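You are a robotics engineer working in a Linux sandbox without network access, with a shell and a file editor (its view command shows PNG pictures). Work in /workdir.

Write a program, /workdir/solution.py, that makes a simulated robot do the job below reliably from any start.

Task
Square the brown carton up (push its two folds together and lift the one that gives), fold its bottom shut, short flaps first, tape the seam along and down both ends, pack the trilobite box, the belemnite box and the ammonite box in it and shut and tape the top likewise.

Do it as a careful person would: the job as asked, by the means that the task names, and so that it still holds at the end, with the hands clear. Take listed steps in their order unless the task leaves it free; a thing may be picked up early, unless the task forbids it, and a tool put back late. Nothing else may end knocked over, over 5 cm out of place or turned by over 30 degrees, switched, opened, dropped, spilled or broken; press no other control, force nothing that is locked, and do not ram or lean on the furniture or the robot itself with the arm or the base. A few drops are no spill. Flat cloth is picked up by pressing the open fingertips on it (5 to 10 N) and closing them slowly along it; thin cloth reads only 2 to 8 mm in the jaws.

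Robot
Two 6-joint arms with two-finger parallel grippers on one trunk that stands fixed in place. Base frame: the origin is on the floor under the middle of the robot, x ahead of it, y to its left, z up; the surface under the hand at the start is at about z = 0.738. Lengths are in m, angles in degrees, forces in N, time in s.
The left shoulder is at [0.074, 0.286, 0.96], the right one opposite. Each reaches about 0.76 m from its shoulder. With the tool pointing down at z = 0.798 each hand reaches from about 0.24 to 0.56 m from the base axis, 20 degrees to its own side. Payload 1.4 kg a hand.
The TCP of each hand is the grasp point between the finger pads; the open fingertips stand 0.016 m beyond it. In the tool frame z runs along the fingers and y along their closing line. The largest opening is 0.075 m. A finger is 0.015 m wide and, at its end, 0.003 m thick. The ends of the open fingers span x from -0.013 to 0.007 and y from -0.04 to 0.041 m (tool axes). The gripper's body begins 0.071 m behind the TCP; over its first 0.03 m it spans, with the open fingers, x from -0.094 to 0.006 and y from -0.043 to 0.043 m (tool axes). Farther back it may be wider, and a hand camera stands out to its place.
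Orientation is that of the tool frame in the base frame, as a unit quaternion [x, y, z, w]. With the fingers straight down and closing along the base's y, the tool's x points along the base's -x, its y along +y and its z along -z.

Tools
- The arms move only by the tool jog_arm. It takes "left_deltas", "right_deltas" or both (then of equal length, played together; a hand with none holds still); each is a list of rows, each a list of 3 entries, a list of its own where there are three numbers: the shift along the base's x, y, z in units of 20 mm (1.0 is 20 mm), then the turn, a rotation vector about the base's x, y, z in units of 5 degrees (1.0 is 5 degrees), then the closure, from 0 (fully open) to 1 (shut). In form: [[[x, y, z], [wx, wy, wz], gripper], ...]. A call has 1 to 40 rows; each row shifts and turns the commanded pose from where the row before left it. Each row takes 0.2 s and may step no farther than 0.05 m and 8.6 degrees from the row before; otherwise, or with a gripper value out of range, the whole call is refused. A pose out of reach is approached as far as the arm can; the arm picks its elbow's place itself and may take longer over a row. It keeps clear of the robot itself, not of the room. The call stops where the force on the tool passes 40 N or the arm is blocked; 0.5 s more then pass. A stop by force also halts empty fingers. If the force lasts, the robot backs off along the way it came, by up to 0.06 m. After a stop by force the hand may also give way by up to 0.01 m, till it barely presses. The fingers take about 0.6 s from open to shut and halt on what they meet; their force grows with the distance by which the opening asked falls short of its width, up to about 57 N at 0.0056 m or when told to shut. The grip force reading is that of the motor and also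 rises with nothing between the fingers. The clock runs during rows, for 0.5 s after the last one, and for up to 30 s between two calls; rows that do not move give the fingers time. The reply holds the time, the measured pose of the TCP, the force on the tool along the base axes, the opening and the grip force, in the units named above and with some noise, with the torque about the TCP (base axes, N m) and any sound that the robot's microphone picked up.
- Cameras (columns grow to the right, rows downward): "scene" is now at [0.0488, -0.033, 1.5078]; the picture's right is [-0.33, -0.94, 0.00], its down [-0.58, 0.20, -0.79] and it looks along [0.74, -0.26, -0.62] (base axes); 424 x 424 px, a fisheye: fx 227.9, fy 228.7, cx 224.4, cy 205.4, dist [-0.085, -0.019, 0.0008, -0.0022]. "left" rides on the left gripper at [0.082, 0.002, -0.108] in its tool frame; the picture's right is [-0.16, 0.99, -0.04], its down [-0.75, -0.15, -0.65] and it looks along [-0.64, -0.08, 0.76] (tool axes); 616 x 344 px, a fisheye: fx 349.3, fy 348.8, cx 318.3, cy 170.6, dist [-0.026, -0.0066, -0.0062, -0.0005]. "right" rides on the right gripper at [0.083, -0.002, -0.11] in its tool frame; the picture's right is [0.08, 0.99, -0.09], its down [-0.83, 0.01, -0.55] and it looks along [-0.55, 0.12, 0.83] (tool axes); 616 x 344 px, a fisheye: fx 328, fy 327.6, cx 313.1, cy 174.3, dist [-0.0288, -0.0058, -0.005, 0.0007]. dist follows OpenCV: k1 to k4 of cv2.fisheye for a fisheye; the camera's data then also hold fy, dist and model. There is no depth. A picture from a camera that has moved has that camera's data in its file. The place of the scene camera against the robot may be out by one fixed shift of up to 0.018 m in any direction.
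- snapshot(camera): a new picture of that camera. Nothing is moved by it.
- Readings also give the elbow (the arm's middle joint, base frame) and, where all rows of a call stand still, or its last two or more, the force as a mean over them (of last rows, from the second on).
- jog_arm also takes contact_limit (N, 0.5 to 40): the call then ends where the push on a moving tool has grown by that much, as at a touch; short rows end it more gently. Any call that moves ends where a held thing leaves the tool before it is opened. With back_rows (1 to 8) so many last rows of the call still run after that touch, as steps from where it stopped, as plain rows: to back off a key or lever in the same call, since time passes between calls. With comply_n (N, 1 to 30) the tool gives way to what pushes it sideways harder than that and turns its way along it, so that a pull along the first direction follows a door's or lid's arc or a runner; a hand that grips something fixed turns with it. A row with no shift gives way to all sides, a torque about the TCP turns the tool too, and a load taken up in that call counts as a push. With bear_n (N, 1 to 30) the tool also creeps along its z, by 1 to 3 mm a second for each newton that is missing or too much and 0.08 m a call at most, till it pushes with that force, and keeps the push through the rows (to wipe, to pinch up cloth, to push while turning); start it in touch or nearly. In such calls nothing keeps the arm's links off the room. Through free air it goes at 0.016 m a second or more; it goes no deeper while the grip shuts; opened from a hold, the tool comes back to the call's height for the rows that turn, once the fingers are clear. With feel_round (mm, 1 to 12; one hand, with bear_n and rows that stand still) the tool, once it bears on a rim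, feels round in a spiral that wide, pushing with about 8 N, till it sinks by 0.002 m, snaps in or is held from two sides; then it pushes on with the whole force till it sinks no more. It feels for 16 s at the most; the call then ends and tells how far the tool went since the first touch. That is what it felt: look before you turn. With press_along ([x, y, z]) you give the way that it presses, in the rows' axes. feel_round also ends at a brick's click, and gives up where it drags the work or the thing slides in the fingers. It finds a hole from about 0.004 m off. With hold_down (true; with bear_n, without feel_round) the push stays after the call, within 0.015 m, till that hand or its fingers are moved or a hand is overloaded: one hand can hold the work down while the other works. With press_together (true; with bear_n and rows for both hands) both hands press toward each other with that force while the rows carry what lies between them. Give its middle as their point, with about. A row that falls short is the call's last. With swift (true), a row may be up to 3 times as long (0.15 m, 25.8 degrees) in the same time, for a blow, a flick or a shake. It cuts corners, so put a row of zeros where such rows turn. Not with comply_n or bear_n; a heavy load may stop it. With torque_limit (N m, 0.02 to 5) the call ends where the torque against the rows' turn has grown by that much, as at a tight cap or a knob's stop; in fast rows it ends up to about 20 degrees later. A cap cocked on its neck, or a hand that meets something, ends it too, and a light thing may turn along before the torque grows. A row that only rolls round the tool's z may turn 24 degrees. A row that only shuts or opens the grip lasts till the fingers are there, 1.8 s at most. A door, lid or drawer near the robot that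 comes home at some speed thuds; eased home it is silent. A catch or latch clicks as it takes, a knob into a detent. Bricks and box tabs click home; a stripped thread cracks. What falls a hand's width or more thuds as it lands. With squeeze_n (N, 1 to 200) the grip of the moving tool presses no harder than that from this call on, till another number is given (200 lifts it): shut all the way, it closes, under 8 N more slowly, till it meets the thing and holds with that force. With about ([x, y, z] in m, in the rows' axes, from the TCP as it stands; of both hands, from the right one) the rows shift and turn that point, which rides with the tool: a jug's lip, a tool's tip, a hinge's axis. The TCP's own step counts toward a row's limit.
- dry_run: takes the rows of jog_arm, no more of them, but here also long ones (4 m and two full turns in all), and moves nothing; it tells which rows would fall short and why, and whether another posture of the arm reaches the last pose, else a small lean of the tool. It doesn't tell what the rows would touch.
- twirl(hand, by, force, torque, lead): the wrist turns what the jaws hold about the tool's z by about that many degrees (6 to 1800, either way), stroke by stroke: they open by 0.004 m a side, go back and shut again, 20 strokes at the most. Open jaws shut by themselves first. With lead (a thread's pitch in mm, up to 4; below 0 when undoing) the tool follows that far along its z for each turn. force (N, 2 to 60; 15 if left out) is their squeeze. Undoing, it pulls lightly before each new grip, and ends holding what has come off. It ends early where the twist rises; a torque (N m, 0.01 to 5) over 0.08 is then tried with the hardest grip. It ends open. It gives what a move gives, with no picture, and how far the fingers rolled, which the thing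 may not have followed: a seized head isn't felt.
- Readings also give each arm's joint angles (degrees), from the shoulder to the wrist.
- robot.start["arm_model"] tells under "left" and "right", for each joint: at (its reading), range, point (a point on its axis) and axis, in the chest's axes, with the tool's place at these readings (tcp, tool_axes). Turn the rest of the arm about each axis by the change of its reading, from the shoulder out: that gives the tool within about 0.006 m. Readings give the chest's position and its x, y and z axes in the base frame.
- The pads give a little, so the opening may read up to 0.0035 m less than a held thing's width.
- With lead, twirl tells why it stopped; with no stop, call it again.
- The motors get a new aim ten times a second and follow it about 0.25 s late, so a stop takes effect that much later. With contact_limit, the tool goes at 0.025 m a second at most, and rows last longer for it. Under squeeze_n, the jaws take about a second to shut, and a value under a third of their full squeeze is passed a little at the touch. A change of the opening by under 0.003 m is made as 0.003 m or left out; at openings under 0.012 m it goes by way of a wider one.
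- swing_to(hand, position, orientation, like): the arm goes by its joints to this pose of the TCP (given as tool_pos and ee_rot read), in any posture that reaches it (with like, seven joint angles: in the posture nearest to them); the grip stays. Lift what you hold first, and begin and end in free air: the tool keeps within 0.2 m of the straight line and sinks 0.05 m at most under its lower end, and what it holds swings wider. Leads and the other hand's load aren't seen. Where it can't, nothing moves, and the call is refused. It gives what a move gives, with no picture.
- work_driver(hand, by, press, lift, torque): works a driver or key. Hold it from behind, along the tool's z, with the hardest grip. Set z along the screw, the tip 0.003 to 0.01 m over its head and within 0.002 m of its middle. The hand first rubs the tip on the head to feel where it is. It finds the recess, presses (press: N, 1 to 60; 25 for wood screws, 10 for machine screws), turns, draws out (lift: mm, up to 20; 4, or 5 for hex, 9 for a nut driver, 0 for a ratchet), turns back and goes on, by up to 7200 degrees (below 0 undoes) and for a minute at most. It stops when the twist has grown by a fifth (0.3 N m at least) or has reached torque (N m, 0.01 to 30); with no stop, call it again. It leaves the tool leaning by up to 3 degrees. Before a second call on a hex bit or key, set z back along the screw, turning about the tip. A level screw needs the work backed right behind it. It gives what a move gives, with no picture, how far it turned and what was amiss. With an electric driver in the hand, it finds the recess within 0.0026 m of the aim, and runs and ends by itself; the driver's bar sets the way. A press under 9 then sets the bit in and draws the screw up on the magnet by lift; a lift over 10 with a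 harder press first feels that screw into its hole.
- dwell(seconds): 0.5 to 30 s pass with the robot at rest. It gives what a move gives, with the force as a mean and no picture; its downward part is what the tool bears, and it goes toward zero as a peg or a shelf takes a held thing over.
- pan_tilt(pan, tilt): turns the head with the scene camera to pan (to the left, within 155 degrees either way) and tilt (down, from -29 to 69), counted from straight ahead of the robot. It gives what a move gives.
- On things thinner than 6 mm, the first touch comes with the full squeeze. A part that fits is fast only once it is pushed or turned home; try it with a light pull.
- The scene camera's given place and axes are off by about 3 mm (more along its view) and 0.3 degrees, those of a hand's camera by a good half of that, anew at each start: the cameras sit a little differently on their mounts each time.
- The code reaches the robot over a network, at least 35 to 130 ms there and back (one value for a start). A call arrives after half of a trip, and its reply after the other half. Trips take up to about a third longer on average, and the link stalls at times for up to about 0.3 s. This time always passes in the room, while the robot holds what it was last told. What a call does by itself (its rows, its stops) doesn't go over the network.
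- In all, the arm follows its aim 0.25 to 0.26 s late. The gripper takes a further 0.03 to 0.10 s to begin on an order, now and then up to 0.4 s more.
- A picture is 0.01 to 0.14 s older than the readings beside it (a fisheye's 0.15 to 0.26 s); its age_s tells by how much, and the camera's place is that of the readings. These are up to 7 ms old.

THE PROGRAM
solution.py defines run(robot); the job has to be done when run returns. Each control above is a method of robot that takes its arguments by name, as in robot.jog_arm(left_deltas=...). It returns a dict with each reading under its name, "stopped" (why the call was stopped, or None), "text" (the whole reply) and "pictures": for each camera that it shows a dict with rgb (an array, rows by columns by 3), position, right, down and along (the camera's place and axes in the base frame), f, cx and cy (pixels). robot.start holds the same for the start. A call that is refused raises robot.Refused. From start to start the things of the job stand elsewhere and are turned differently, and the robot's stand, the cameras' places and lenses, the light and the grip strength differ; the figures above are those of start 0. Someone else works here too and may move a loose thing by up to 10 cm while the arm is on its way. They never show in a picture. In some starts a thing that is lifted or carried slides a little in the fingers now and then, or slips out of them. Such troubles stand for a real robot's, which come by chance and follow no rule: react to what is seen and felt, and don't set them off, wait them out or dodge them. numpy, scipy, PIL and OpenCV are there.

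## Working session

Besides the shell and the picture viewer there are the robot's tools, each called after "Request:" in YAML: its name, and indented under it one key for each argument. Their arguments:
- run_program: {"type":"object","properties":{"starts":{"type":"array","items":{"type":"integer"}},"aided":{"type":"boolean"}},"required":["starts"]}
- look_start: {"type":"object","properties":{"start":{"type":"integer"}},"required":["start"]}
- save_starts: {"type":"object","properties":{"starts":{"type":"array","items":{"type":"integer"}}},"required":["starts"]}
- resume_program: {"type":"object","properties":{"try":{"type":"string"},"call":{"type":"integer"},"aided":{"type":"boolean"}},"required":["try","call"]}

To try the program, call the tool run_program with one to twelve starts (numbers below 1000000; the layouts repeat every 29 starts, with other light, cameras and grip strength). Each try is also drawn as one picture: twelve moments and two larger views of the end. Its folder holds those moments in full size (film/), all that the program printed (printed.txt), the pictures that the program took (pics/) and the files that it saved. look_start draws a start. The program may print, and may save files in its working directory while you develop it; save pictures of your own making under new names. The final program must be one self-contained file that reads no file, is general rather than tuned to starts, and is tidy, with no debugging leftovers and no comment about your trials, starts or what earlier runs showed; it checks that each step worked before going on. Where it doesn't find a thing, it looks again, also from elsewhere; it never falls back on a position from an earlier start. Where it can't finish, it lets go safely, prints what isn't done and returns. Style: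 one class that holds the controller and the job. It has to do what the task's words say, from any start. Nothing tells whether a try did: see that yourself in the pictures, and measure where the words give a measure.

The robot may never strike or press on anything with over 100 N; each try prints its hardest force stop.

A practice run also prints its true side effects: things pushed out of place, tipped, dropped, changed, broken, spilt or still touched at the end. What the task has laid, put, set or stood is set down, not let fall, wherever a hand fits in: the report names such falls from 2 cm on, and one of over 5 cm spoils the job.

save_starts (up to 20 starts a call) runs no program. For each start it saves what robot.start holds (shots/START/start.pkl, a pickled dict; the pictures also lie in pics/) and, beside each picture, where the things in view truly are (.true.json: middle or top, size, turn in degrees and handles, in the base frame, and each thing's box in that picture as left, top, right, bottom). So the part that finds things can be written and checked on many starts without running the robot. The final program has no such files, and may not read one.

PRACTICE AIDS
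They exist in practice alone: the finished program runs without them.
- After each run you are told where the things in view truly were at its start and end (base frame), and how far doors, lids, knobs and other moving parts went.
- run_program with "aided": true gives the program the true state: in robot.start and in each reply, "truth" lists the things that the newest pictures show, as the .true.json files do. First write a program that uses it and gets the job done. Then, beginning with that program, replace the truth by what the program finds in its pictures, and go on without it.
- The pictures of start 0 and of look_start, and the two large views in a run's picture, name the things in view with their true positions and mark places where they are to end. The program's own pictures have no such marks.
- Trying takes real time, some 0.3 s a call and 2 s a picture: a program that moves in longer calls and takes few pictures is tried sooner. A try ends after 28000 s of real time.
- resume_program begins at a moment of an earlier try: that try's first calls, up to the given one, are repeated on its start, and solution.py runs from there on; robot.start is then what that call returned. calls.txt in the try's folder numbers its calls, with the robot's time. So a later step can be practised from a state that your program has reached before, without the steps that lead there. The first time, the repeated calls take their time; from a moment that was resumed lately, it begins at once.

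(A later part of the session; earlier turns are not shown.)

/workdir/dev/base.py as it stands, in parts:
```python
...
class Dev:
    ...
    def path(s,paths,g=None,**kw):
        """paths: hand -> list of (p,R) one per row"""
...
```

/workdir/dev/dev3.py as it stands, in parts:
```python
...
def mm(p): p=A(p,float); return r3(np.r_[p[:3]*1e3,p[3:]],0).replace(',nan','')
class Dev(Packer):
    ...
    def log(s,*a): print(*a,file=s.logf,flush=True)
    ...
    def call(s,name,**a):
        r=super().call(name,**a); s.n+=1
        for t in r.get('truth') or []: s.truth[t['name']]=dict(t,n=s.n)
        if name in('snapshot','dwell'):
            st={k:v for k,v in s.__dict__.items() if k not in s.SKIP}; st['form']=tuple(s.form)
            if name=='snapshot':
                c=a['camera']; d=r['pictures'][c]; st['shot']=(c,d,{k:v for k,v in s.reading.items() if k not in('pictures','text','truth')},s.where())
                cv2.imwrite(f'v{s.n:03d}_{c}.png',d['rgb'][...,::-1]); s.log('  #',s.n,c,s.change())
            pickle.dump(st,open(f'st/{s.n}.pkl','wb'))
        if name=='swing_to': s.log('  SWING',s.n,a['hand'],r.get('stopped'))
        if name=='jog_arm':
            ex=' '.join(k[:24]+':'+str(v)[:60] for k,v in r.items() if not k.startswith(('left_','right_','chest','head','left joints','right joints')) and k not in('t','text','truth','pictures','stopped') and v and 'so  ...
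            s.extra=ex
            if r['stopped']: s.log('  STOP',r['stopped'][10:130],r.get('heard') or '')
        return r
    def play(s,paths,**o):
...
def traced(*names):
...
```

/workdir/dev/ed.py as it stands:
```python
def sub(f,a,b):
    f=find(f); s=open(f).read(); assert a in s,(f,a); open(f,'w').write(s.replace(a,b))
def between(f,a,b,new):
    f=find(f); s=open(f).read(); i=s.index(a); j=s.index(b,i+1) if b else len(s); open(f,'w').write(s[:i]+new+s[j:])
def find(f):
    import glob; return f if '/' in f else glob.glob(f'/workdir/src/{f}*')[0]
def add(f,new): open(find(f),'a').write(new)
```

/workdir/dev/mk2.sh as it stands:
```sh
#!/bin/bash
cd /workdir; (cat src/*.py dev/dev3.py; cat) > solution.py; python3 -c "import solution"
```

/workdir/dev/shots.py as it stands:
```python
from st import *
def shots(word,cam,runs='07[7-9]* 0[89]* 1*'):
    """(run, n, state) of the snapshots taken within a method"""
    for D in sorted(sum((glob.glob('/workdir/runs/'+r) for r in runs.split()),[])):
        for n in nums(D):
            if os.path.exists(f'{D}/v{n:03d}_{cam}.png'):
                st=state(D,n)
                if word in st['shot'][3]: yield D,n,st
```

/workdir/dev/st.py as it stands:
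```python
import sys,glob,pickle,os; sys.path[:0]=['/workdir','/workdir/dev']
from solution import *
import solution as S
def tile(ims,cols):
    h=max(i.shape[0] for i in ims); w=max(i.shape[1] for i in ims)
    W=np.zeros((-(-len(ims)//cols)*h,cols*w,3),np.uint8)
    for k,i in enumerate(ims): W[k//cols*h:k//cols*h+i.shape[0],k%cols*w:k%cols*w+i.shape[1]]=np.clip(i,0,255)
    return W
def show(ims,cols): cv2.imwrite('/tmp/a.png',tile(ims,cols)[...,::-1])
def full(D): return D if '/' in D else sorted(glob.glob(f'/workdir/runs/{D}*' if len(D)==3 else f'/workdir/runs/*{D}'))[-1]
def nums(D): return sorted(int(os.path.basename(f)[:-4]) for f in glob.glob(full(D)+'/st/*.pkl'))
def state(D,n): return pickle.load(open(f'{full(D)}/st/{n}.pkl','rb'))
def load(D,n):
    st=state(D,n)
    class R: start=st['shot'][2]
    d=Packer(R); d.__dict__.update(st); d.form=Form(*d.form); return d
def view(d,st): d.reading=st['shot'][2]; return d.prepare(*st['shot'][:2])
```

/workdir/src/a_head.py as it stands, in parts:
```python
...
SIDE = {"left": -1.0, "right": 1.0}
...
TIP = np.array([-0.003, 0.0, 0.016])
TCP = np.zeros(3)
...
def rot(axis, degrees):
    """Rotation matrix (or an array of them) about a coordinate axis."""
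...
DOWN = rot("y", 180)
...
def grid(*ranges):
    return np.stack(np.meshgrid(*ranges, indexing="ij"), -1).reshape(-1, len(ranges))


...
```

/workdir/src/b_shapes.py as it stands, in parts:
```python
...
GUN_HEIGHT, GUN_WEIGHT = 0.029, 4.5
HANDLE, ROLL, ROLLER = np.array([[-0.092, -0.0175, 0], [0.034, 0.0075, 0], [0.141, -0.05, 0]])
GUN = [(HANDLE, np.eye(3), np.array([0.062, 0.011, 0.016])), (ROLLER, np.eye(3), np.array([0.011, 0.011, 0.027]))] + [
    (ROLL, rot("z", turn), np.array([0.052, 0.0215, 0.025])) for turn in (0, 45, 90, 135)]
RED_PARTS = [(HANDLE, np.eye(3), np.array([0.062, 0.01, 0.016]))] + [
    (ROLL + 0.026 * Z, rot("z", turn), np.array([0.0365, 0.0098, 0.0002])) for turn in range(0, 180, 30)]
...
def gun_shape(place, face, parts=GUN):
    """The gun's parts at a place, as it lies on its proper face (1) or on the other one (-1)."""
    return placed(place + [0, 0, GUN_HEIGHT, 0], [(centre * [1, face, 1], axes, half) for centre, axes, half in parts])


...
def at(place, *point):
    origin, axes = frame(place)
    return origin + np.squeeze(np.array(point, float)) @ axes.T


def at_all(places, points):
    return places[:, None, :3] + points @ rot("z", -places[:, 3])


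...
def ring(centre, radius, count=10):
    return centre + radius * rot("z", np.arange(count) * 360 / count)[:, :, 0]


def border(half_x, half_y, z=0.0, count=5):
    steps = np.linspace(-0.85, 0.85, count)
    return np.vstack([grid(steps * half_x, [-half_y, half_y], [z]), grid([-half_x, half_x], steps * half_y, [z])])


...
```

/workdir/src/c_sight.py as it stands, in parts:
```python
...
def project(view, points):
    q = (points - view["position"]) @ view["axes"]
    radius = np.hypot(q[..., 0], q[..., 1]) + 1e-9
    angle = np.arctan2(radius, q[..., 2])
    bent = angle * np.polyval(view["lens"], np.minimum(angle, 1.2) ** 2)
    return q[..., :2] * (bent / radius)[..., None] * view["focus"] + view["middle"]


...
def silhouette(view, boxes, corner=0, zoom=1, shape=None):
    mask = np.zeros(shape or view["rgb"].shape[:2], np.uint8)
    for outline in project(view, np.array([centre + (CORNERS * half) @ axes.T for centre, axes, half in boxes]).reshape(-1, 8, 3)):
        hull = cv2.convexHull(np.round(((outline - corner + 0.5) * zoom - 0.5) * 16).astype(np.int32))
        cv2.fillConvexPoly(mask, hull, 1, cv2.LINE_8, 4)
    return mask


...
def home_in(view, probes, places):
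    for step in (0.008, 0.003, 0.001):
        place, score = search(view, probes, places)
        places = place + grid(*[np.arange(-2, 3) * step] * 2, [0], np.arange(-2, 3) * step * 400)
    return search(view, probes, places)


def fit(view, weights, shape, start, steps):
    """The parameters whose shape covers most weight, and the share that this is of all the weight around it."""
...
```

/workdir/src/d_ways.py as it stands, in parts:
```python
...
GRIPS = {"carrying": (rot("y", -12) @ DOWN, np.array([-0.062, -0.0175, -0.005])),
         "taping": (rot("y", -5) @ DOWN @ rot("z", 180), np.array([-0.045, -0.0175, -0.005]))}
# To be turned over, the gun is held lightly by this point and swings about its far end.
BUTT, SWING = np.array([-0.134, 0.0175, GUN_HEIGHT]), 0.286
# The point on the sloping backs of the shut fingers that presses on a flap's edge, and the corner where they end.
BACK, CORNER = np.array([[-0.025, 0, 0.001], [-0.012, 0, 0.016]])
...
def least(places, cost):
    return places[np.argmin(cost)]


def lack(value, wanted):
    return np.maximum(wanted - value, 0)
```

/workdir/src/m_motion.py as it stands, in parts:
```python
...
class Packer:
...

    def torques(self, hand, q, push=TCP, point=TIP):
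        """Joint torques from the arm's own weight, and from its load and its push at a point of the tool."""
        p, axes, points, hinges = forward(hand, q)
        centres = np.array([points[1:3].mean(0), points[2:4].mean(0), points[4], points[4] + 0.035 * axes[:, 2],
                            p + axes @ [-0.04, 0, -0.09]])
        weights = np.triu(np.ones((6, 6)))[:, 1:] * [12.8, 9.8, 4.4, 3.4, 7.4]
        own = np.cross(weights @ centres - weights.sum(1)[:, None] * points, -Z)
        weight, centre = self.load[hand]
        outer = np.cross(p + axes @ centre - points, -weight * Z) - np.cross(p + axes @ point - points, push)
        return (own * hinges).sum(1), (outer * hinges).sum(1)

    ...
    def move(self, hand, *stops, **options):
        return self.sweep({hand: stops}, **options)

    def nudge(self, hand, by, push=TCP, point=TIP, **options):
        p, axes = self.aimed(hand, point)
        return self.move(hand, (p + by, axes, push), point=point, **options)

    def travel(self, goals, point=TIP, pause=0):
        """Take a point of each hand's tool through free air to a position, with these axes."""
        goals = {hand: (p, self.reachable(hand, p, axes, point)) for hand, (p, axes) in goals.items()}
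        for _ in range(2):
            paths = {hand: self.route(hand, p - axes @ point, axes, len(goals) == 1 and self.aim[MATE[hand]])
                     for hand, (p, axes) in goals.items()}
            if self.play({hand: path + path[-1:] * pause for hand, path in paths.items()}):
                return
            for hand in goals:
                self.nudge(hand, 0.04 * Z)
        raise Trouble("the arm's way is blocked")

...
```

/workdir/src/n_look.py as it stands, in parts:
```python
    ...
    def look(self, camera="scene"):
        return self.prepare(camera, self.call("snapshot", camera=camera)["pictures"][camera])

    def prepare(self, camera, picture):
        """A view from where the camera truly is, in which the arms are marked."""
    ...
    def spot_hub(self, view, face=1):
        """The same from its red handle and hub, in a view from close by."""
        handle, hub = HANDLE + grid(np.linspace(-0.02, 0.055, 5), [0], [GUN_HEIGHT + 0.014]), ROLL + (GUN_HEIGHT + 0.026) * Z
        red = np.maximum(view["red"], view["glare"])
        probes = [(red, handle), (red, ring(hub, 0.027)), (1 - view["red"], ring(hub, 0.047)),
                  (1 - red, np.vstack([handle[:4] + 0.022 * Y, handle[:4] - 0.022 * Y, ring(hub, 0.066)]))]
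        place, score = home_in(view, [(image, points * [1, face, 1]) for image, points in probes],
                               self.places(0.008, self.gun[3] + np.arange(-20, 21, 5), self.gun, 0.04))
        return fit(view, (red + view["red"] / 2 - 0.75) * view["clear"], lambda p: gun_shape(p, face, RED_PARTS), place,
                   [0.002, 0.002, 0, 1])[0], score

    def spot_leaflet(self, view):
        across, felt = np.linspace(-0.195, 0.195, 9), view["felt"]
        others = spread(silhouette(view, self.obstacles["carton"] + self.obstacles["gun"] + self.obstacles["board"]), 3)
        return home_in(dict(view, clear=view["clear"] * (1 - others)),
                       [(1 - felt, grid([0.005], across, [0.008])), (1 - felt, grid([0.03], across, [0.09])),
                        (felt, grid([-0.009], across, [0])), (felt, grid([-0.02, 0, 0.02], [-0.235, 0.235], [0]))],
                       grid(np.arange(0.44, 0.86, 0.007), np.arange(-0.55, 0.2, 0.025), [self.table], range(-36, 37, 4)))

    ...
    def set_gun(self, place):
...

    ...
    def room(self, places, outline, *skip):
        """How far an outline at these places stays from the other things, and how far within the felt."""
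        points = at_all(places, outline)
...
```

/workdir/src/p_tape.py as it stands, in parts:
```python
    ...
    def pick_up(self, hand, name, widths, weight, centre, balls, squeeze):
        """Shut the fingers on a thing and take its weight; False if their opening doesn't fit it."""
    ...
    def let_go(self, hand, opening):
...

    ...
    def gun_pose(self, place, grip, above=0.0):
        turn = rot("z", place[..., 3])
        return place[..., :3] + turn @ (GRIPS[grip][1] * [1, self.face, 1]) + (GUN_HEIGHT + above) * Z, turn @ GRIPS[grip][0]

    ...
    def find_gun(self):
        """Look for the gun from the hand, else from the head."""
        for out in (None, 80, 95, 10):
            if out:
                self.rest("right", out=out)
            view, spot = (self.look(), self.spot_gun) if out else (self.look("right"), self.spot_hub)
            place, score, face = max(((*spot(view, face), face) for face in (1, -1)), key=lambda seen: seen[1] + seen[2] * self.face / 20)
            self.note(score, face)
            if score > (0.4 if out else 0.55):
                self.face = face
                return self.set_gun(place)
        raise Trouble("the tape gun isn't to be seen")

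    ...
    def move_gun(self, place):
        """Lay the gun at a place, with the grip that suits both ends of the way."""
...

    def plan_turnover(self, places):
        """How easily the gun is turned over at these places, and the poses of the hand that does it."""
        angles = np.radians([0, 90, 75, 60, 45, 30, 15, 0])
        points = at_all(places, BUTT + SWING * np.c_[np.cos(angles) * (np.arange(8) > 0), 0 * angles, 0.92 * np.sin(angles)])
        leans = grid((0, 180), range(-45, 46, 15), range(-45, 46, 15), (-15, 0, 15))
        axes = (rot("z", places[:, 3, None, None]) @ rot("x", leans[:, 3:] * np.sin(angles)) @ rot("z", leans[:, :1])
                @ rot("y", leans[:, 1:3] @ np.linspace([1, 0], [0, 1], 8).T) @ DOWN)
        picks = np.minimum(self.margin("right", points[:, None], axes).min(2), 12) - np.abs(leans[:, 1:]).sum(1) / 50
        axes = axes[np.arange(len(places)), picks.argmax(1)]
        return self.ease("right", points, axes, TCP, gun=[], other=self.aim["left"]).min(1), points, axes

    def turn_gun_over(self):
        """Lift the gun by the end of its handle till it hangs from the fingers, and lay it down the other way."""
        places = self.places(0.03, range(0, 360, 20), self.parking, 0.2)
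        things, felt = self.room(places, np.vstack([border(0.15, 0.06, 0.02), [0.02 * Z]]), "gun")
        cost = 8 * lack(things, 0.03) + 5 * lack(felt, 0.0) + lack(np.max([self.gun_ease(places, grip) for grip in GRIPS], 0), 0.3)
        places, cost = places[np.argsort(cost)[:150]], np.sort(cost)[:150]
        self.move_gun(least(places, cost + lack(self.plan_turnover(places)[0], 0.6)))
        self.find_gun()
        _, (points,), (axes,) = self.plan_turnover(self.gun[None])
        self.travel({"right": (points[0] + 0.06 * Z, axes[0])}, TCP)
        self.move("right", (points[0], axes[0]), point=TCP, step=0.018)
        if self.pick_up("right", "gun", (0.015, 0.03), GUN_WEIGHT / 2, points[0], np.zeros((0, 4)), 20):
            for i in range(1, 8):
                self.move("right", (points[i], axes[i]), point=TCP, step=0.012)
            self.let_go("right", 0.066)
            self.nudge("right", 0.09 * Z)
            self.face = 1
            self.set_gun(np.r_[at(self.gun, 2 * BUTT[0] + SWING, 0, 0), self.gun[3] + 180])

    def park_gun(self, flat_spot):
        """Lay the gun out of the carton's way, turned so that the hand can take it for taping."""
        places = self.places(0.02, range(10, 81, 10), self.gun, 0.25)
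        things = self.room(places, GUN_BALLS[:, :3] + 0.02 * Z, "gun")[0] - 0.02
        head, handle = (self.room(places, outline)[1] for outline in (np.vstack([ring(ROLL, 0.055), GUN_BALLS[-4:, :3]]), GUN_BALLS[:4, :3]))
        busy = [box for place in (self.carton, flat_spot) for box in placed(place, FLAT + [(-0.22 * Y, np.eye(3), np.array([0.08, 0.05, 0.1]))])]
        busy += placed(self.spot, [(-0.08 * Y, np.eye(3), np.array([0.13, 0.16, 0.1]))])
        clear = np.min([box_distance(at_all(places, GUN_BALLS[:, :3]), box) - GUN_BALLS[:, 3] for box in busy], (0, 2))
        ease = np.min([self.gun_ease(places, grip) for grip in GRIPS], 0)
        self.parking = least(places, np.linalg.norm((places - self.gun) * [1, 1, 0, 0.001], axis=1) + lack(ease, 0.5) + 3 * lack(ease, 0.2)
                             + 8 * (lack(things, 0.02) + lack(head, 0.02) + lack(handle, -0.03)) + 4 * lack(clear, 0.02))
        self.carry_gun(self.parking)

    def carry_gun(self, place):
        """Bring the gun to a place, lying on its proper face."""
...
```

Request:
resume_program:
  try: "081_start2035"
  call: 136
  aided: true

```text
start 2035: the program ran to its end; ended at 301 s after 16 calls; force stops 0; side effects: loan back bottom is still touched; loan front bottom is still touched; picture: runs/084_start2035/film.png
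truly, at the start (base frame, m): brown carton middle [0.332, -0.206, 0.745], turned -66.0 degrees; trilobite box middle [0.439, 0.026, 0.77], turned -91.0 degrees; brown carton inside top [0.296, -0.222, 0.817], turned -66.0 degrees; belemnite box middle [0.358, 0.02, 0.77], turned 78.0 degrees; ammonite box middle [0.263, 0.024, 0.77], turned -103.0 degrees; loan board middle [0.35, 0.023, 0.75], turned -97.0 degrees; brown carton left bottom flap middle [0.249, -0.211, 0.751], turned to 0.0 degrees (shut 90.0, open 0.0); brown carton front bottom flap middle [0.258, -0.24, 0.745], turned to 0.0 degrees (shut 90.0, open 0.0); brown carton left wall middle [0.319, -0.179, 0.751], turned to 2.0 degrees (shut 90.0, open 0.0); brown carton back bottom flap middle [0.316, -0.367, 0.754], turned to 0.0 degrees (shut 90.0, open 0.0); brown carton left top flap middle [0.39, -0.146, 0.751], turned to 0.0 degrees (shut 90.0, open 0.0); brown carton back wall middle [0.39, -0.333, 0.754], turned to 178.0 degrees (shut 90.0, open 0.0); brown carton front top flap middle [0.406, -0.172, 0.745], turned to 0.0 degrees (shut 90.0, open 0.0); brown carton back top flap middle [0.464, -0.3, 0.754], turned to 0.0 degrees (shut 90.0, open 0.0); carton leaflet middle [0.653, -0.329, 0.876], turned -87.0 degrees; red tape gun middle [0.294, -0.609, 0.772], turned 6.0 degrees
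truly, at the end (base frame, m): brown carton middle [0.35, -0.196, 0.86], turned -91.0 degrees; trilobite box middle [0.439, 0.026, 0.77], turned -91.0 degrees; brown carton inside top [0.421, -0.197, 0.899], turned -91.0 degrees; belemnite box middle [0.358, 0.02, 0.77], turned 78.0 degrees; ammonite box middle [0.263, 0.024, 0.77], turned -103.0 degrees; brown carton left bottom flap middle [0.421, -0.134, 0.902], turned to 89.3 degrees (shut 90.0, open 0.0); brown carton back bottom flap middle [0.46, -0.204, 0.92], turned to 66.6 degrees (shut 90.0, open 0.0); brown carton front bottom flap middle [0.384, -0.196, 0.914], turned to 76.5 degrees (shut 90.0, open 0.0); brown carton left wall middle [0.423, -0.098, 0.86], turned to 87.2 degrees (shut 90.0, open 0.0); brown carton back wall middle [0.493, -0.205, 0.86], turned to 92.8 degrees (shut 90.0, open 0.0); red tape gun middle [0.284, -0.642, 0.772], turned 10.0 degrees; brown carton right bottom flap middle [0.422, -0.266, 0.902], turned to 89.0 degrees (shut 90.0, open 0.0); brown carton left top flap middle [0.423, -0.099, 0.782], turned to 1.2 degrees (shut 90.0, open 0.0); brown carton right wall middle [0.42, -0.302, 0.86], turned to 87.2 degrees (shut 90.0, open 0.0); brown carton back top flap middle [0.492, -0.205, 0.778], turned to 1.6 degrees (shut 90.0, open 0.0); brown carton front top flap middle [0.35, -0.196, 0.778], turned to 0.4 degrees (shut 90.0, open 0.0)
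truly, parts that move: brown carton left bottom flap turns from 90 (shut) to 0 (open) degrees: 0 at the start, 0 to 90 on the way, 89.3 at the end; brown carton front bottom flap turns from 90 (shut) to 0 (open) degrees: 0 at the start, 0 to 90.3 on the way, 76.5 at the end; brown carton left wall turns from 90 (shut) to 0 (open) degrees: 2 at the start, 2 to 87.6 on the way, 87.2 at the end; brown carton back bottom flap turns from 90 (shut) to 0 (open) degrees: 0 at the start, 0 to 90.3 on the way, 66.6 at the end; brown carton left top flap turns from 90 (shut) to 0 (open) degrees: 0 at the start, 0 to 1.2 on the way, 1.2 at the end; brown carton back wall turns from 90 (shut) to 0 (open) degrees: 178 at the start, 92.4 to 178 on the way, 92.8 at the end; brown carton front top flap turns from 90 (shut) to 0 (open) degrees: 0 at the start, -0.2 to 0.4 on the way, 0.4 at the end; brown carton back top flap turns from 90 (shut) to 0 (open) degrees: 0 at the start, 0 to 2.7 on the way, 1.6 at the end
```

```bash
cd /workdir && W=135 dev/lr 084_ 0 300 | grep -v "jaws<let\|let_go<" | head -40
```

```text
 # 137 right C=[422,-200,860,-1,90] fbf=77 lw=87 bbf=68 rbf=89
 note 0.0 1
138 t279 travel<rest r [107,-567,988] e[0,-1,-2] w75 
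 note 0.9843278 1
140 t286 travel<hover r [494,-651,845] e[0,7,3] w68 bbf=67 gun=[485,-595,772,78,0]
 note 0.9295175 1
142 t288 take_gun<move_gun r [485,-663,769] e[-3,0,2] w68 NEAR {'r:gun': -8}
145 t291 jaws<pick_up r [486,-662,771] e[-2,1,3] w22 NEAR {'r:gun': -20} gun=[487,-596,775,74,7]
146 t293 take_gun<move_gun r [491,-655,782] e[-1,4,-10] w22 gun=[490,-593,799,73,7]
147 t296 travel<put_down r [229,-668,787] e[-3,2,-5] w22 gun=[285,-639,808,10,5]
148 t298 put_down<put_gun r [224,-671,770] e[-2,0,3] w22 gun=[287,-641,777,10,5]
151 t301 put_down<put_gun r [233,-676,843] e[1,-6,1] w66 
 note 0.95655835 1
```

```bash
cd /workdir && dev/py - <<'E'
from ed import *
sub('d_','[-0.134, 0.0175, GUN','[-0.134, -0.0175, GUN')
sub('p_','at_all(places, BUTT + SWING','at_all(places, BUTT * [1, self.face, 1] + SWING')
sub('p_','''            self.face = 1
''','''            self.face = -self.face
''')
E
dev/mk2.sh <<'E'
traced('lay_strip','plan_box','plan_stand','plan_long','plan_short','is_open','prise','choose_spot','flat_place')
def run(robot):
    s=Dev(robot,'081_start2035',136)
    try:
        s.find_gun()
        if s.face>0: s.turn_gun_over(); s.find_gun()
        s.carry_gun(s.parking)
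    except Trouble as e: s.log('TROUBLE',e)
E
```

```text
(no output)
```

Request:
resume_program:
  try: "081_start2035"
  call: 136
  aided: true

```text
start 2035: the program ran to its end; ended at 327 s after 27 calls; force stops 0; side effects: loan back bottom is still touched; loan front bottom is still touched; picture: runs/085_start2035/film.png
truly, at the start (base frame, m): brown carton middle [0.332, -0.206, 0.745], turned -66.0 degrees; trilobite box middle [0.439, 0.026, 0.77], turned -91.0 degrees; brown carton inside top [0.296, -0.222, 0.817], turned -66.0 degrees; belemnite box middle [0.358, 0.02, 0.77], turned 78.0 degrees; ammonite box middle [0.263, 0.024, 0.77], turned -103.0 degrees; loan board middle [0.35, 0.023, 0.75], turned -97.0 degrees; brown carton left bottom flap middle [0.249, -0.211, 0.751], turned to 0.0 degrees (shut 90.0, open 0.0); brown carton front bottom flap middle [0.258, -0.24, 0.745], turned to 0.0 degrees (shut 90.0, open 0.0); brown carton left wall middle [0.319, -0.179, 0.751], turned to 2.0 degrees (shut 90.0, open 0.0); brown carton back bottom flap middle [0.316, -0.367, 0.754], turned to 0.0 degrees (shut 90.0, open 0.0); brown carton left top flap middle [0.39, -0.146, 0.751], turned to 0.0 degrees (shut 90.0, open 0.0); brown carton back wall middle [0.39, -0.333, 0.754], turned to 178.0 degrees (shut 90.0, open 0.0); brown carton front top flap middle [0.406, -0.172, 0.745], turned to 0.0 degrees (shut 90.0, open 0.0); brown carton back top flap middle [0.464, -0.3, 0.754], turned to 0.0 degrees (shut 90.0, open 0.0); carton leaflet middle [0.653, -0.329, 0.876], turned -87.0 degrees; red tape gun middle [0.294, -0.609, 0.772], turned 6.0 degrees
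truly, at the end (base frame, m): brown carton middle [0.35, -0.196, 0.86], turned -91.0 degrees; trilobite box middle [0.439, 0.026, 0.77], turned -91.0 degrees; brown carton inside top [0.421, -0.197, 0.899], turned -91.0 degrees; belemnite box middle [0.358, 0.02, 0.77], turned 78.0 degrees; ammonite box middle [0.263, 0.024, 0.77], turned -103.0 degrees; brown carton left bottom flap middle [0.421, -0.134, 0.902], turned to 89.2 degrees (shut 90.0, open 0.0); brown carton back bottom flap middle [0.462, -0.204, 0.922], turned to 61.7 degrees (shut 90.0, open 0.0); brown carton front bottom flap middle [0.384, -0.196, 0.915], turned to 74.7 degrees (shut 90.0, open 0.0); brown carton left wall middle [0.423, -0.098, 0.86], turned to 87.2 degrees (shut 90.0, open 0.0); brown carton back wall middle [0.493, -0.205, 0.86], turned to 92.8 degrees (shut 90.0, open 0.0); brown carton right bottom flap middle [0.422, -0.266, 0.902], turned to 88.9 degrees (shut 90.0, open 0.0); brown carton left top flap middle [0.423, -0.099, 0.782], turned to 1.2 degrees (shut 90.0, open 0.0); brown carton right wall middle [0.42, -0.302, 0.86], turned to 87.2 degrees (shut 90.0, open 0.0); brown carton back top flap middle [0.492, -0.205, 0.778], turned to 1.6 degrees (shut 90.0, open 0.0); brown carton front top flap middle [0.35, -0.196, 0.778], turned to 0.4 degrees (shut 90.0, open 0.0); brown carton right top flap middle [0.419, -0.302, 0.782], turned to 0.3 degrees (shut 90.0, open 0.0)
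truly, parts that move: brown carton left bottom flap turns from 90 (shut) to 0 (open) degrees: 0 at the start, 0 to 89.3 on the way, 89.2 at the end; brown carton front bottom flap turns from 90 (shut) to 0 (open) degrees: 0 at the start, 0 to 77.3 on the way, 74.7 at the end; brown carton left wall turns from 90 (shut) to 0 (open) degrees: 2 at the start, 2 to 87.2 on the way, 87.2 at the end; brown carton back bottom flap turns from 90 (shut) to 0 (open) degrees: 0 at the start, 0 to 67.6 on the way, 61.7 at the end; brown carton left top flap turns from 90 (shut) to 0 (open) degrees: 0 at the start, 0 to 1.2 on the way, 1.2 at the end; brown carton back wall turns from 90 (shut) to 0 (open) degrees: 178 at the start, 92.8 to 178 on the way, 92.8 at the end; brown carton front top flap turns from 90 (shut) to 0 (open) degrees: 0 at the start, 0 to 0.4 on the way, 0.4 at the end; brown carton back top flap turns from 90 (shut) to 0 (open) degrees: 0 at the start, 0 to 1.9 on the way, 1.6 at the end
```

```bash
cd /workdir && W=135 dev/lr 085_ 0 300 | grep -E "gun=|note|STOP|TROU|thud|reach" | sed -E 's/ (C|[a-z]{2}f|lw)=[^ ]*//g; s/<[a-z_]*//; s/ NEAR \{[^}]*\}//' | head -48
```

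```text
 note 0.0 1
 note 0.9839441 1
140 t287 travel r [495,-653,845] e[2,5,3] w68 gun=[485,-595,772,78,0]
 note 0.9295175 1
145 t291 jaws r [486,-664,768] e[-7,1,1] w22 gun=[489,-596,774,73,6]
146 t293 take_gun r [493,-657,778] e[-3,5,-14] w22 gun=[495,-592,798,71,6]
148 t304 travel r [447,-584,792] e[1,-1,0] w22 gun=[418,-632,821,-140,6]
149 t306 put_down r [450,-581,770] e[0,-1,3] w22 gun=[418,-633,785,-140,6]
150 t306 let_go r [446,-580,748] e[1,3,-4] w22 gun=[417,-628,775,-140,5]
151 t308 jaws r [445,-581,748] e[0,2,-4] w66 gun=[416,-625,772,-140,0]
 note 0.969797 1
155 t313 turn_gun_over r [492,-543,794] e[6,-9,22] w66 gun=[420,-630,775,-141,9]
158 t318 jaws r [499,-545,795] e[13,-11,23] w26 gun=[420,-627,772,-144,0]
 STOP row 19 (right hand): the held thing left the tool; the commanded pose is now the measured one 
162 t326 let_go r [497,-536,969] e[0,0,1] gun=[453,-560,772,-125,0]
TROUBLE the gun slips out of the fingers
```

```bash
cd /workdir && Q=s/x/x/ W=150 dev/lr 085_ 152 162 | sed -E 's/ (C|[a-z]{2}f|lw)=[^ ]*//g'; dev/py - <<'E'
from st import *
d=load('085',153); v=view(d,state('085',153)); print(mm(d.gun),d.spot_hub(v)); d.set_gun(d.spot_hub(v)[0]); e,P,AX=d.plan_turnover(d.gun[None]); print(e,P[0,0],AX[0,0].T.round(2))
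E
```

```text
152 t309 put_down<put_gun r [455,-585,843] e[10,-1,1] w66 q[-36,52,54,74,101,102] 
 note 0.969797 1
154 t312 travel<turn_gun_over r [484,-531,805] e[-6,-1,-11] w66 q[-43,51,77,50,61,94] 
155 t313 turn_gun_over r [492,-543,794] e[6,-9,22] w66 q[-43,54,78,40,60,94] NEAR {'r:gun': -7} gun=[420,-630,775,-141,9]
158 t318 jaws<pick_up r [499,-545,795] e[13,-11,23] w26 q[-43,55,77,39,59,92] NEAR {'r:gun': -37} gun=[420,-627,772,-144,0]
 STOP row 19 (right hand): the held thing left the tool; the commanded pose is now the measured one 
 SWING 160 left None
 SWING 161 right None
162 t326 let_go<turn_gun_over r [497,-536,969] e[0,0,1] q[-42,32,71,59,65,96] gun=[453,-560,772,-125,0]
[414,-633,743,220] (array([  0.399     ,  -0.637     ,   0.74303706, 222.2       ]), np.float32(0.969797))
[0.77493853] [ 0.48651271 -0.53402536  0.77203706] [[ 0.64  0.58  0.5 ]
 [ 0.67 -0.74  0.  ]
 [ 0.37  0.34 -0.87]]
```

```bash
cd /workdir && dev/py - <<'E'
from ed import *
sub('p_','''        leans = grid((0, 180), range(-45, 46, 15), range(-45, 46, 15), (-15, 0, 15))
''','''        leans = grid([0], range(-45, 1, 15), range(-15, 46, 15), (-15, 0, 15))
        leans = np.vstack([leans, leans[:, [0, 2, 1, 3]] + [180, 0, 0, 0]])
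''')
sub('p_','self.travel({"right": (points[0] + 0.06 * Z, axes[0])}, TCP)','self.travel({"right": (points[0] + 0.06 * Z, axes[0])}, TCP)')
from st import *
ims=[]
for n,t in ((153,[.416,-.625,0,-140]),(141,[.485,-.595,0,78])):
    d=load('085',n); v=view(d,state('085',n)); p=d.spot_hub(v)[0]; im=v['rgb'].astype(np.uint8).copy(); print(mm(p))
    for pl,c in ((p,(255,255,0)),(np.array(t)+[0,0,d.table,0],(0,255,255))):
        cv2.drawContours(im,cv2.findContours(silhouette(v,gun_shape(pl,1,RED_PARTS)),1,1)[0],-1,c,1)
    ims.append(im)
show(ims,2)
E
grep -n "0.06 \* Z, axes\[0\]" src/p_tape.py
```

```text
[399,-637,743,222]
[486,-601,743,80]
245:        self.travel({"right": (points[0] + 0.06 * Z, axes[0])}, TCP)
```

View /tmp/a.png

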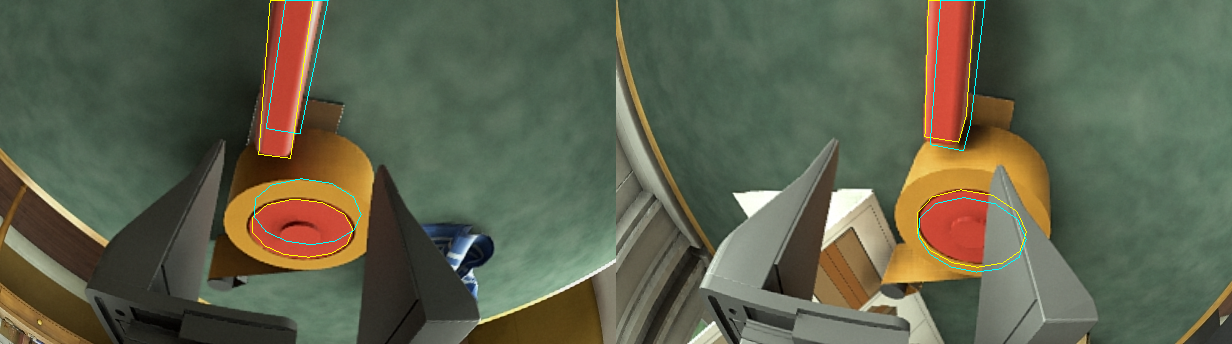

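```bash
cd /workdir && dev/py - <<'E'
from ed import *
import re
sub('n_','''        return self.prepare(camera, self.call("snapshot"''','''        if camera in SIDE:
            self.call("dwell", seconds=0.6)
        return self.prepare(camera, self.call("snapshot"''')
sub('m_','point=TIP, pause=0','point=TIP')
sub('m_','self.play({hand: path + path[-1:] * pause for hand, path in paths.items()})','self.play(paths)')
for f in 'n_ p_ q_'.split():
    s=open(find(f)).read(); open(find(f),'w').write(re.sub(r', pause=\d','',s))
sub('dev/dev3.py',"if name in('snapshot','dwell'):","if name=='snapshot':")
E
dev/re; grep -n pause src/*
```

```text
(no output)
```

Request:
resume_program:
  try: "081_start2035"
  call: 136
  aided: true

```text
start 2035: the program ran to its end; ended at 460 s after 102 calls; force stops 0; side effects: polish cloth was pushed out of place; loan back bottom is still touched; loan front bottom is still touched; picture: runs/086_start2035/film.png
truly, at the start (base frame, m): brown carton middle [0.332, -0.206, 0.745], turned -66.0 degrees; trilobite box middle [0.439, 0.026, 0.77], turned -91.0 degrees; brown carton inside top [0.296, -0.222, 0.817], turned -66.0 degrees; belemnite box middle [0.358, 0.02, 0.77], turned 78.0 degrees; ammonite box middle [0.263, 0.024, 0.77], turned -103.0 degrees; loan board middle [0.35, 0.023, 0.75], turned -97.0 degrees; brown carton left bottom flap middle [0.249, -0.211, 0.751], turned to 0.0 degrees (shut 90.0, open 0.0); brown carton front bottom flap middle [0.258, -0.24, 0.745], turned to 0.0 degrees (shut 90.0, open 0.0); brown carton left wall middle [0.319, -0.179, 0.751], turned to 2.0 degrees (shut 90.0, open 0.0); brown carton back bottom flap middle [0.316, -0.367, 0.754], turned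 to 0.0 degrees (shut 90.0, open 0.0); brown carton left top flap middle [0.39, -0.146, 0.751], turned to 0.0 degrees (shut 90.0, open 0.0); brown carton back wall middle [0.39, -0.333, 0.754], turned to 178.0 degrees (shut 90.0, open 0.0); brown carton front top flap middle [0.406, -0.172, 0.745], turned to 0.0 degrees (shut 90.0, open 0.0); brown carton back top flap middle [0.464, -0.3, 0.754], turned to 0.0 degrees (shut 90.0, open 0.0); carton leaflet middle [0.653, -0.329, 0.876], turned -87.0 degrees; red tape gun middle [0.294, -0.609, 0.772], turned 6.0 degrees
truly, at the end (base frame, m): brown carton middle [0.349, -0.196, 0.86], turned -91.0 degrees; trilobite box middle [0.439, 0.026, 0.77], turned -91.0 degrees; brown carton inside top [0.421, -0.197, 0.899], turned -91.0 degrees; belemnite box middle [0.358, 0.02, 0.77], turned 78.0 degrees; ammonite box middle [0.263, 0.024, 0.77], turned -103.0 degrees; brown carton left bottom flap middle [0.421, -0.134, 0.902], turned to 89.3 degrees (shut 90.0, open 0.0); brown carton back bottom flap middle [0.46, -0.204, 0.92], turned to 65.3 degrees (shut 90.0, open 0.0); brown carton front bottom flap middle [0.384, -0.196, 0.914], turned to 75.2 degrees (shut 90.0, open 0.0); brown carton left wall middle [0.423, -0.098, 0.86], turned to 87.2 degrees (shut 90.0, open 0.0); brown carton back wall middle [0.493, -0.205, 0.86], turned to 92.8 degrees (shut 90.0, open 0.0); brown carton right bottom flap middle [0.422, -0.266, 0.902], turned to 89.0 degrees (shut 90.0, open 0.0); brown carton left top flap middle [0.423, -0.099, 0.782], turned to 1.2 degrees (shut 90.0, open 0.0); brown carton right wall middle [0.419, -0.302, 0.86], turned to 87.2 degrees (shut 90.0, open 0.0); brown carton back top flap middle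 [0.492, -0.205, 0.778], turned to 1.4 degrees (shut 90.0, open 0.0); brown carton front top flap middle [0.35, -0.196, 0.778], turned to 0.4 degrees (shut 90.0, open 0.0); brown carton right top flap middle [0.419, -0.302, 0.782], turned to 0.3 degrees (shut 90.0, open 0.0)
truly, parts that move: brown carton left bottom flap turns from 90 (shut) to 0 (open) degrees: 0 at the start, 0 to 89.3 on the way, 89.3 at the end; brown carton front bottom flap turns from 90 (shut) to 0 (open) degrees: 0 at the start, 0 to 77.3 on the way, 75.2 at the end; brown carton left wall turns from 90 (shut) to 0 (open) degrees: 2 at the start, 2 to 87.2 on the way, 87.2 at the end; brown carton back bottom flap turns from 90 (shut) to 0 (open) degrees: 0 at the start, 0 to 67.6 on the way, 65.3 at the end; brown carton left top flap turns from 90 (shut) to 0 (open) degrees: 0 at the start, 0 to 1.2 on the way, 1.2 at the end; brown carton back wall turns from 90 (shut) to 0 (open) degrees: 178 at the start, 92.8 to 178 on the way, 92.8 at the end; brown carton front top flap turns from 90 (shut) to 0 (open) degrees: 0 at the start, 0 to 0.4 on the way, 0.4 at the end; brown carton back top flap turns from 90 (shut) to 0 (open) degrees: 0 at the start, 0 to 1.9 on the way, 1.4 at the end
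```

```bash
cd /workdir && W=135 dev/lr 086_ 153 300 | grep -E "gun=|note|STOP|TROU|thud|reach" | sed -E 's/ (C|[a-z]{2}f|lw)=[^ ]*//g; s/<[a-z_]*//; s/ NEAR \{[^}]*\}//' | head -48
```

```text
153 t308 jaws r [385,-505,748] e[-21,10,-4] w66 gun=[412,-565,772,-100,0]
 note 0.95187724 1
161 t319 jaws r [413,-435,772] e[0,-1,-1] w22 gun=[411,-565,772,-100,0]
162 t324 turn_gun_over r [407,-431,1026] e[-6,3,-9] w22 gun=[443,-478,903,-59,76]
163 t326 turn_gun_over r [394,-503,1023] e[-7,4,-3] w22 gun=[430,-554,903,-61,75]
164 t328 turn_gun_over r [391,-578,1012] e[2,-4,12] w22 gun=[435,-641,901,-62,70]
165 t330 turn_gun_over r [382,-633,969] e[3,0,11] w22 gun=[409,-732,879,-84,50]
166 t332 turn_gun_over r [370,-677,908] e[-2,0,4] w22 gun=[381,-800,847,-94,31]
167 t334 turn_gun_over r [366,-706,845] e[-1,0,5] w22 gun=[370,-839,813,-98,16]
168 t335 turn_gun_over r [367,-713,779] e[2,2,7] w22 gun=[367,-852,777,-99,2]
169 t336 let_go r [366,-720,761] e[1,3,3] w22 gun=[367,-851,775,-99,0]
170 t337 jaws r [365,-720,760] e[0,2,2] w66 gun=[365,-850,774,-99,3]
 note 0.27856085 -1
 note 0.67810935 -1
 note 0.86429405 -1
179 t357 take_gun r [346,-802,772] e[-8,9,5] w66 gun=[364,-856,777,-100,6]
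182 t361 jaws r [345,-805,765] e[-8,6,-2] w22 gun=[340,-872,783,-116,14] clo=[417,-948,766,
183 t363 take_gun r [346,-806,776] e[-1,10,-17] w22 gun=[338,-871,808,-117,14] clo=[417,-947,766,0,0]
184 t371 travel r [376,-589,801] e[1,16,10] w22 gun=[400,-512,808,62,15]
185 t373 put_down r [381,-593,783] e[5,10,15] w22 gun=[408,-517,786,60,6]
186 t374 let_go r [382,-594,756] e[6,10,5] w22 gun=[407,-519,778,60,3]
187 t375 jaws r [372,-604,749] e[-3,0,-2] w66 gun=[409,-522,772,62,0]
 note 0.33650622 -1
 note 0.9784002 1
197 t391 jaws r [360,-653,773] e[-1,-2,1] w22 gun=[410,-522,772,63,0]
198 t396 turn_gun_over r [357,-652,1028] e[-4,-1,-7] w22 gun=[383,-638,885,14,79]
199 t398 turn_gun_over r [397,-585,1023] e[2,0,-3] w22 gun=[421,-577,880,9,80]
200 t400 turn_gun_over r [438,-532,1014] e[11,-8,14] w22 gun=[471,-529,874,2,80]
201 t402 turn_gun_over r [477,-492,994] e[23,-21,35] w23 gun=[519,-513,861,-20,87]
202 t404 turn_gun_over r [507,-452,944] e[32,-21,41] w31 gun=[567,-505,832,-35,94]
203 t407 turn_gun_over r [505,-404,844] e[17,2,4] w23 gun=[442,-516,805,-112,158]
204 t408 turn_gun_over r [498,-398,777] e[5,-1,5] w22 gun=[424,-512,776,-117,176]
205 t409 let_go r [496,-405,760] e[7,-2,2] w22 gun=[424,-512,775,-117,177]
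206 t410 jaws r [493,-401,756] e[4,2,-1] w65 gun=[431,-507,771,-116,176]
207 t412 turn_gun_over r [494,-402,846] e[4,1,-1] w65 gun=[431,-508,771,-116,176]
 # 209 right gun=[431,-507,771,-116,176]
 note 0.5569795 -1
 note 0.5519905 -1
213 t418 take_gun r [462,-463,768] e[-2,0,1] w69 gun=[430,-507,771,-114,176]
216 t422 jaws r [463,-461,766] e[0,1,-1] w57 gun=[427,-507,771,-117,176]
 note 0.51140547 -1
 note 0.8120402 -1
 note 0.25849938 -1
 note 0.81748706 -1
 note 0.25849938 -1
 note 0.8179437 -1
 note 0.25849938 -1
 note 0.8140985 -1
```

```bash
cd /workdir && dev/py - <<'E'
from shots import *
ims=[]
for D,n,st in list(shots('find_gun','right','086*'))[-7:-5]+list(shots('find_gun','scene','086*'))[-1:]:
    d=load(D,n); v=view(d,st); g=st['truth']['red tape gun']; t=np.r_[g['centre'][:2],d.table,g['yaw']]; im=v['rgb'].astype(np.uint8).copy()
    f=d.spot_hub if v['camera']=='right' else d.spot_gun
    print(n,mm(t),g['tilt'],[(mm(p),round(float(s),2)) for p,s in (f(v,1),f(v,-1))])
    if v['camera']=='right': cv2.drawContours(im,cv2.findContours(silhouette(v,gun_shape(t,-1,RED_PARTS)),1,1)[0],-1,(0,255,255),1); ims.append(im[:,130:490])
    else: c=project(v,t[:3]).astype(int); ims.append(cv2.resize(im[c[1]-57:c[1]+57,c[0]-57:c[0]+57],None,fx=3,fy=3))
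show(ims[1:],3)
E
```

```text
190 [409,-522,743,62] 0 [('[403,-526,743,62]', 0.34), ('[438,-536,743,62]', 0.34)]
209 [431,-507,743,-116] 176 [('[440,-522,743,236]', 0.12), ('[413,-501,743,237]', 0.56)]
238 [427,-507,743,-117] 176 [('[426,-515,743,-129]', 0.71), ('[427,-512,743,-111]', 0.81)]
```

View /tmp/a.png

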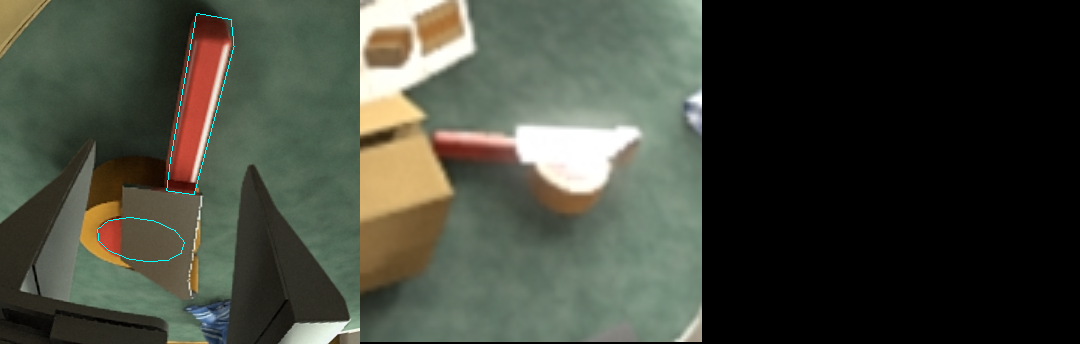

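```bash
cd /workdir && dev/py - <<'E'
from ed import *
between('d_','# To be turned over','# The point on the sloping','''# The way of a hand that turns the gun over: along the gun, above it, and its lean.
TURNOVER = np.array([[-0.11, 0, 15], [-0.05, 0.22, 30], [0, 0.3, 70], [0.03, 0.29, 110], [0.05, 0.17, 105], [0.12, 0.07, 65], [0.15, 0, 40]])
''')
between('p_','    def plan_turnover','    def park_gun','''    def turnover(self, place):
        turn = rot("z", place[..., 3])
        return [(place[..., :3] + turn @ [along, HANDLE[1] * self.face, GUN_HEIGHT + above], turn @ rot("y", lean) @ DOWN @ rot("z", 180))
                for along, above, lean in TURNOVER]

    def turn_gun_over(self):
        """Lift the gun by the end of its handle, swing its head through below the hand and lay it down the other way."""
        places = self.places(0.03, range(100, 240, 15), self.parking, 0.25)
        things, felt = self.room(places, np.vstack([border(0.15, 0.06, 0.02), [0.02 * Z]]), "gun")
        ease = np.min([self.ease("right", *pose, TCP, gun=[], other=self.aim["left"]) for pose in self.turnover(places)], 0)
        self.move_gun(least(places, 8 * lack(things, 0.04) + 5 * lack(felt, 0.01) + lack(ease, 0.6)))
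        self.find_gun()
        (p, axes), *way = self.turnover(self.gun)
        self.move("right", (p + 0.06 * Z, axes), (p, axes), point=TCP, step=0.018)
        if self.pick_up("right", "gun", (0.015, 0.03), GUN_WEIGHT, p, np.zeros((0, 4)), 200):
            self.move("right", *way, point=TCP, step=0.015, turn=4)
            self.let_go("right", 0.066)
            self.nudge("right", 0.09 * Z)
            self.face = -self.face
            self.set_gun(np.r_[at(self.gun, 0.04, 0, 0), self.gun[3] + 180])

''')
sub('p_','''        turn = rot("z", place[..., 3])
        return place[..., :3] + turn @ (GRIPS[grip][1] * [1, self.face, 1]) + (GUN_HEIGHT + above) * Z, turn @ GRIPS[grip][0]''','''        turn, (axes, spot) = rot("z", place[..., 3]), GRIPS[grip]
        return place[..., :3] + turn @ (spot if self.face > 0 else spot * [1.3, -1, 1]) + (GUN_HEIGHT + above) * Z, turn @ axes''')
between('n_','''        probes = [(red, handle)''','    def spot_leaflet','''        probes = [(red, handle), (red if face > 0 else 1 - view["red"], ring(hub, 0.02 + 0.007 * face)), (1 - view["red"], ring(hub, 0.047)),
                  (1 - red, np.vstack([handle[:4] + 0.022 * Y, handle[:4] - 0.022 * Y, ring(hub, 0.066)]))]
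        place, score = home_in(view, [(image, points * [1, face, 1]) for image, points in probes],
                               self.places(0.008, self.gun[3] + np.arange(-25, 26, 5), self.gun, 0.05))
        return fit(view, (red + view["red"] / 2 - 0.75) * view["clear"], lambda p: gun_shape(p, face, RED_PARTS if face > 0 else GUN[:1]),
                   place, [0.002, 0.002, 0, 1])[0], score

''')
sub('n_','The same from its red handle and hub, in a view from close by.','The same in a view from close by, from its red handle and its red hub, which only the proper face shows.')
sub('p_',"key=lambda seen: seen[1] + seen[2] * self.face / 20","key=lambda seen: seen[1] + seen[2] / 12")
E
dev/re; dev/py - <<'E'
from shots import *
for D,n,st in list(shots('find_gun','right','086*'))+list(shots('find_gun','right','079*46 081*'))[::3]:
    d=load(D,n); v=view(d,st); g=st['truth']['red tape gun']; t=np.r_[g['centre'][:2],d.table,g['yaw']]
    R=[d.spot_hub(v,f) for f in (1,-1)]; e=R[g['tilt']>90][0]-t
    print(g['tilt'],'%.2f/%.2f'%(R[0][1],R[1][1]),mm(e[:2]),end='; ')
E
```

```text
176 0.00/0.00 [-79,-140]; 0 0.92/0.85 [-4,-5]; 0 0.96/0.86 [-5,-4]; 3 0.32/0.29 [-10,189]; 3 0.92/0.75 [-3,-9]; 0 0.33/0.87 [-7,-6]; 176 0.17/0.98 [-1,-1]; 176 0.15/0.95 [1,2]; 176 0.17/0.96 [-1,1]; 176 -0.07/0.96 [1,1]; 176 0.04/0.96 [1,0]; 176 -0.04/0.96 [1,1]; 0 0.95/0.87 [2,-6]; 0 0.64/0.91 [-15,-4]; 0 0.93/0.80 [11,13]; 0 0.93/0.90 [-1,-3]; 0 0.93/0.80 [-6,3]; 0 0.81/0.94 [1,-2]; 0 0.92/0.93 [-5,-8]; 0 0.34/0.90 [-15,1]; 0 0.96/0.87 [1,1]; 1 0.90/0.90 [4,-5]; 
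```

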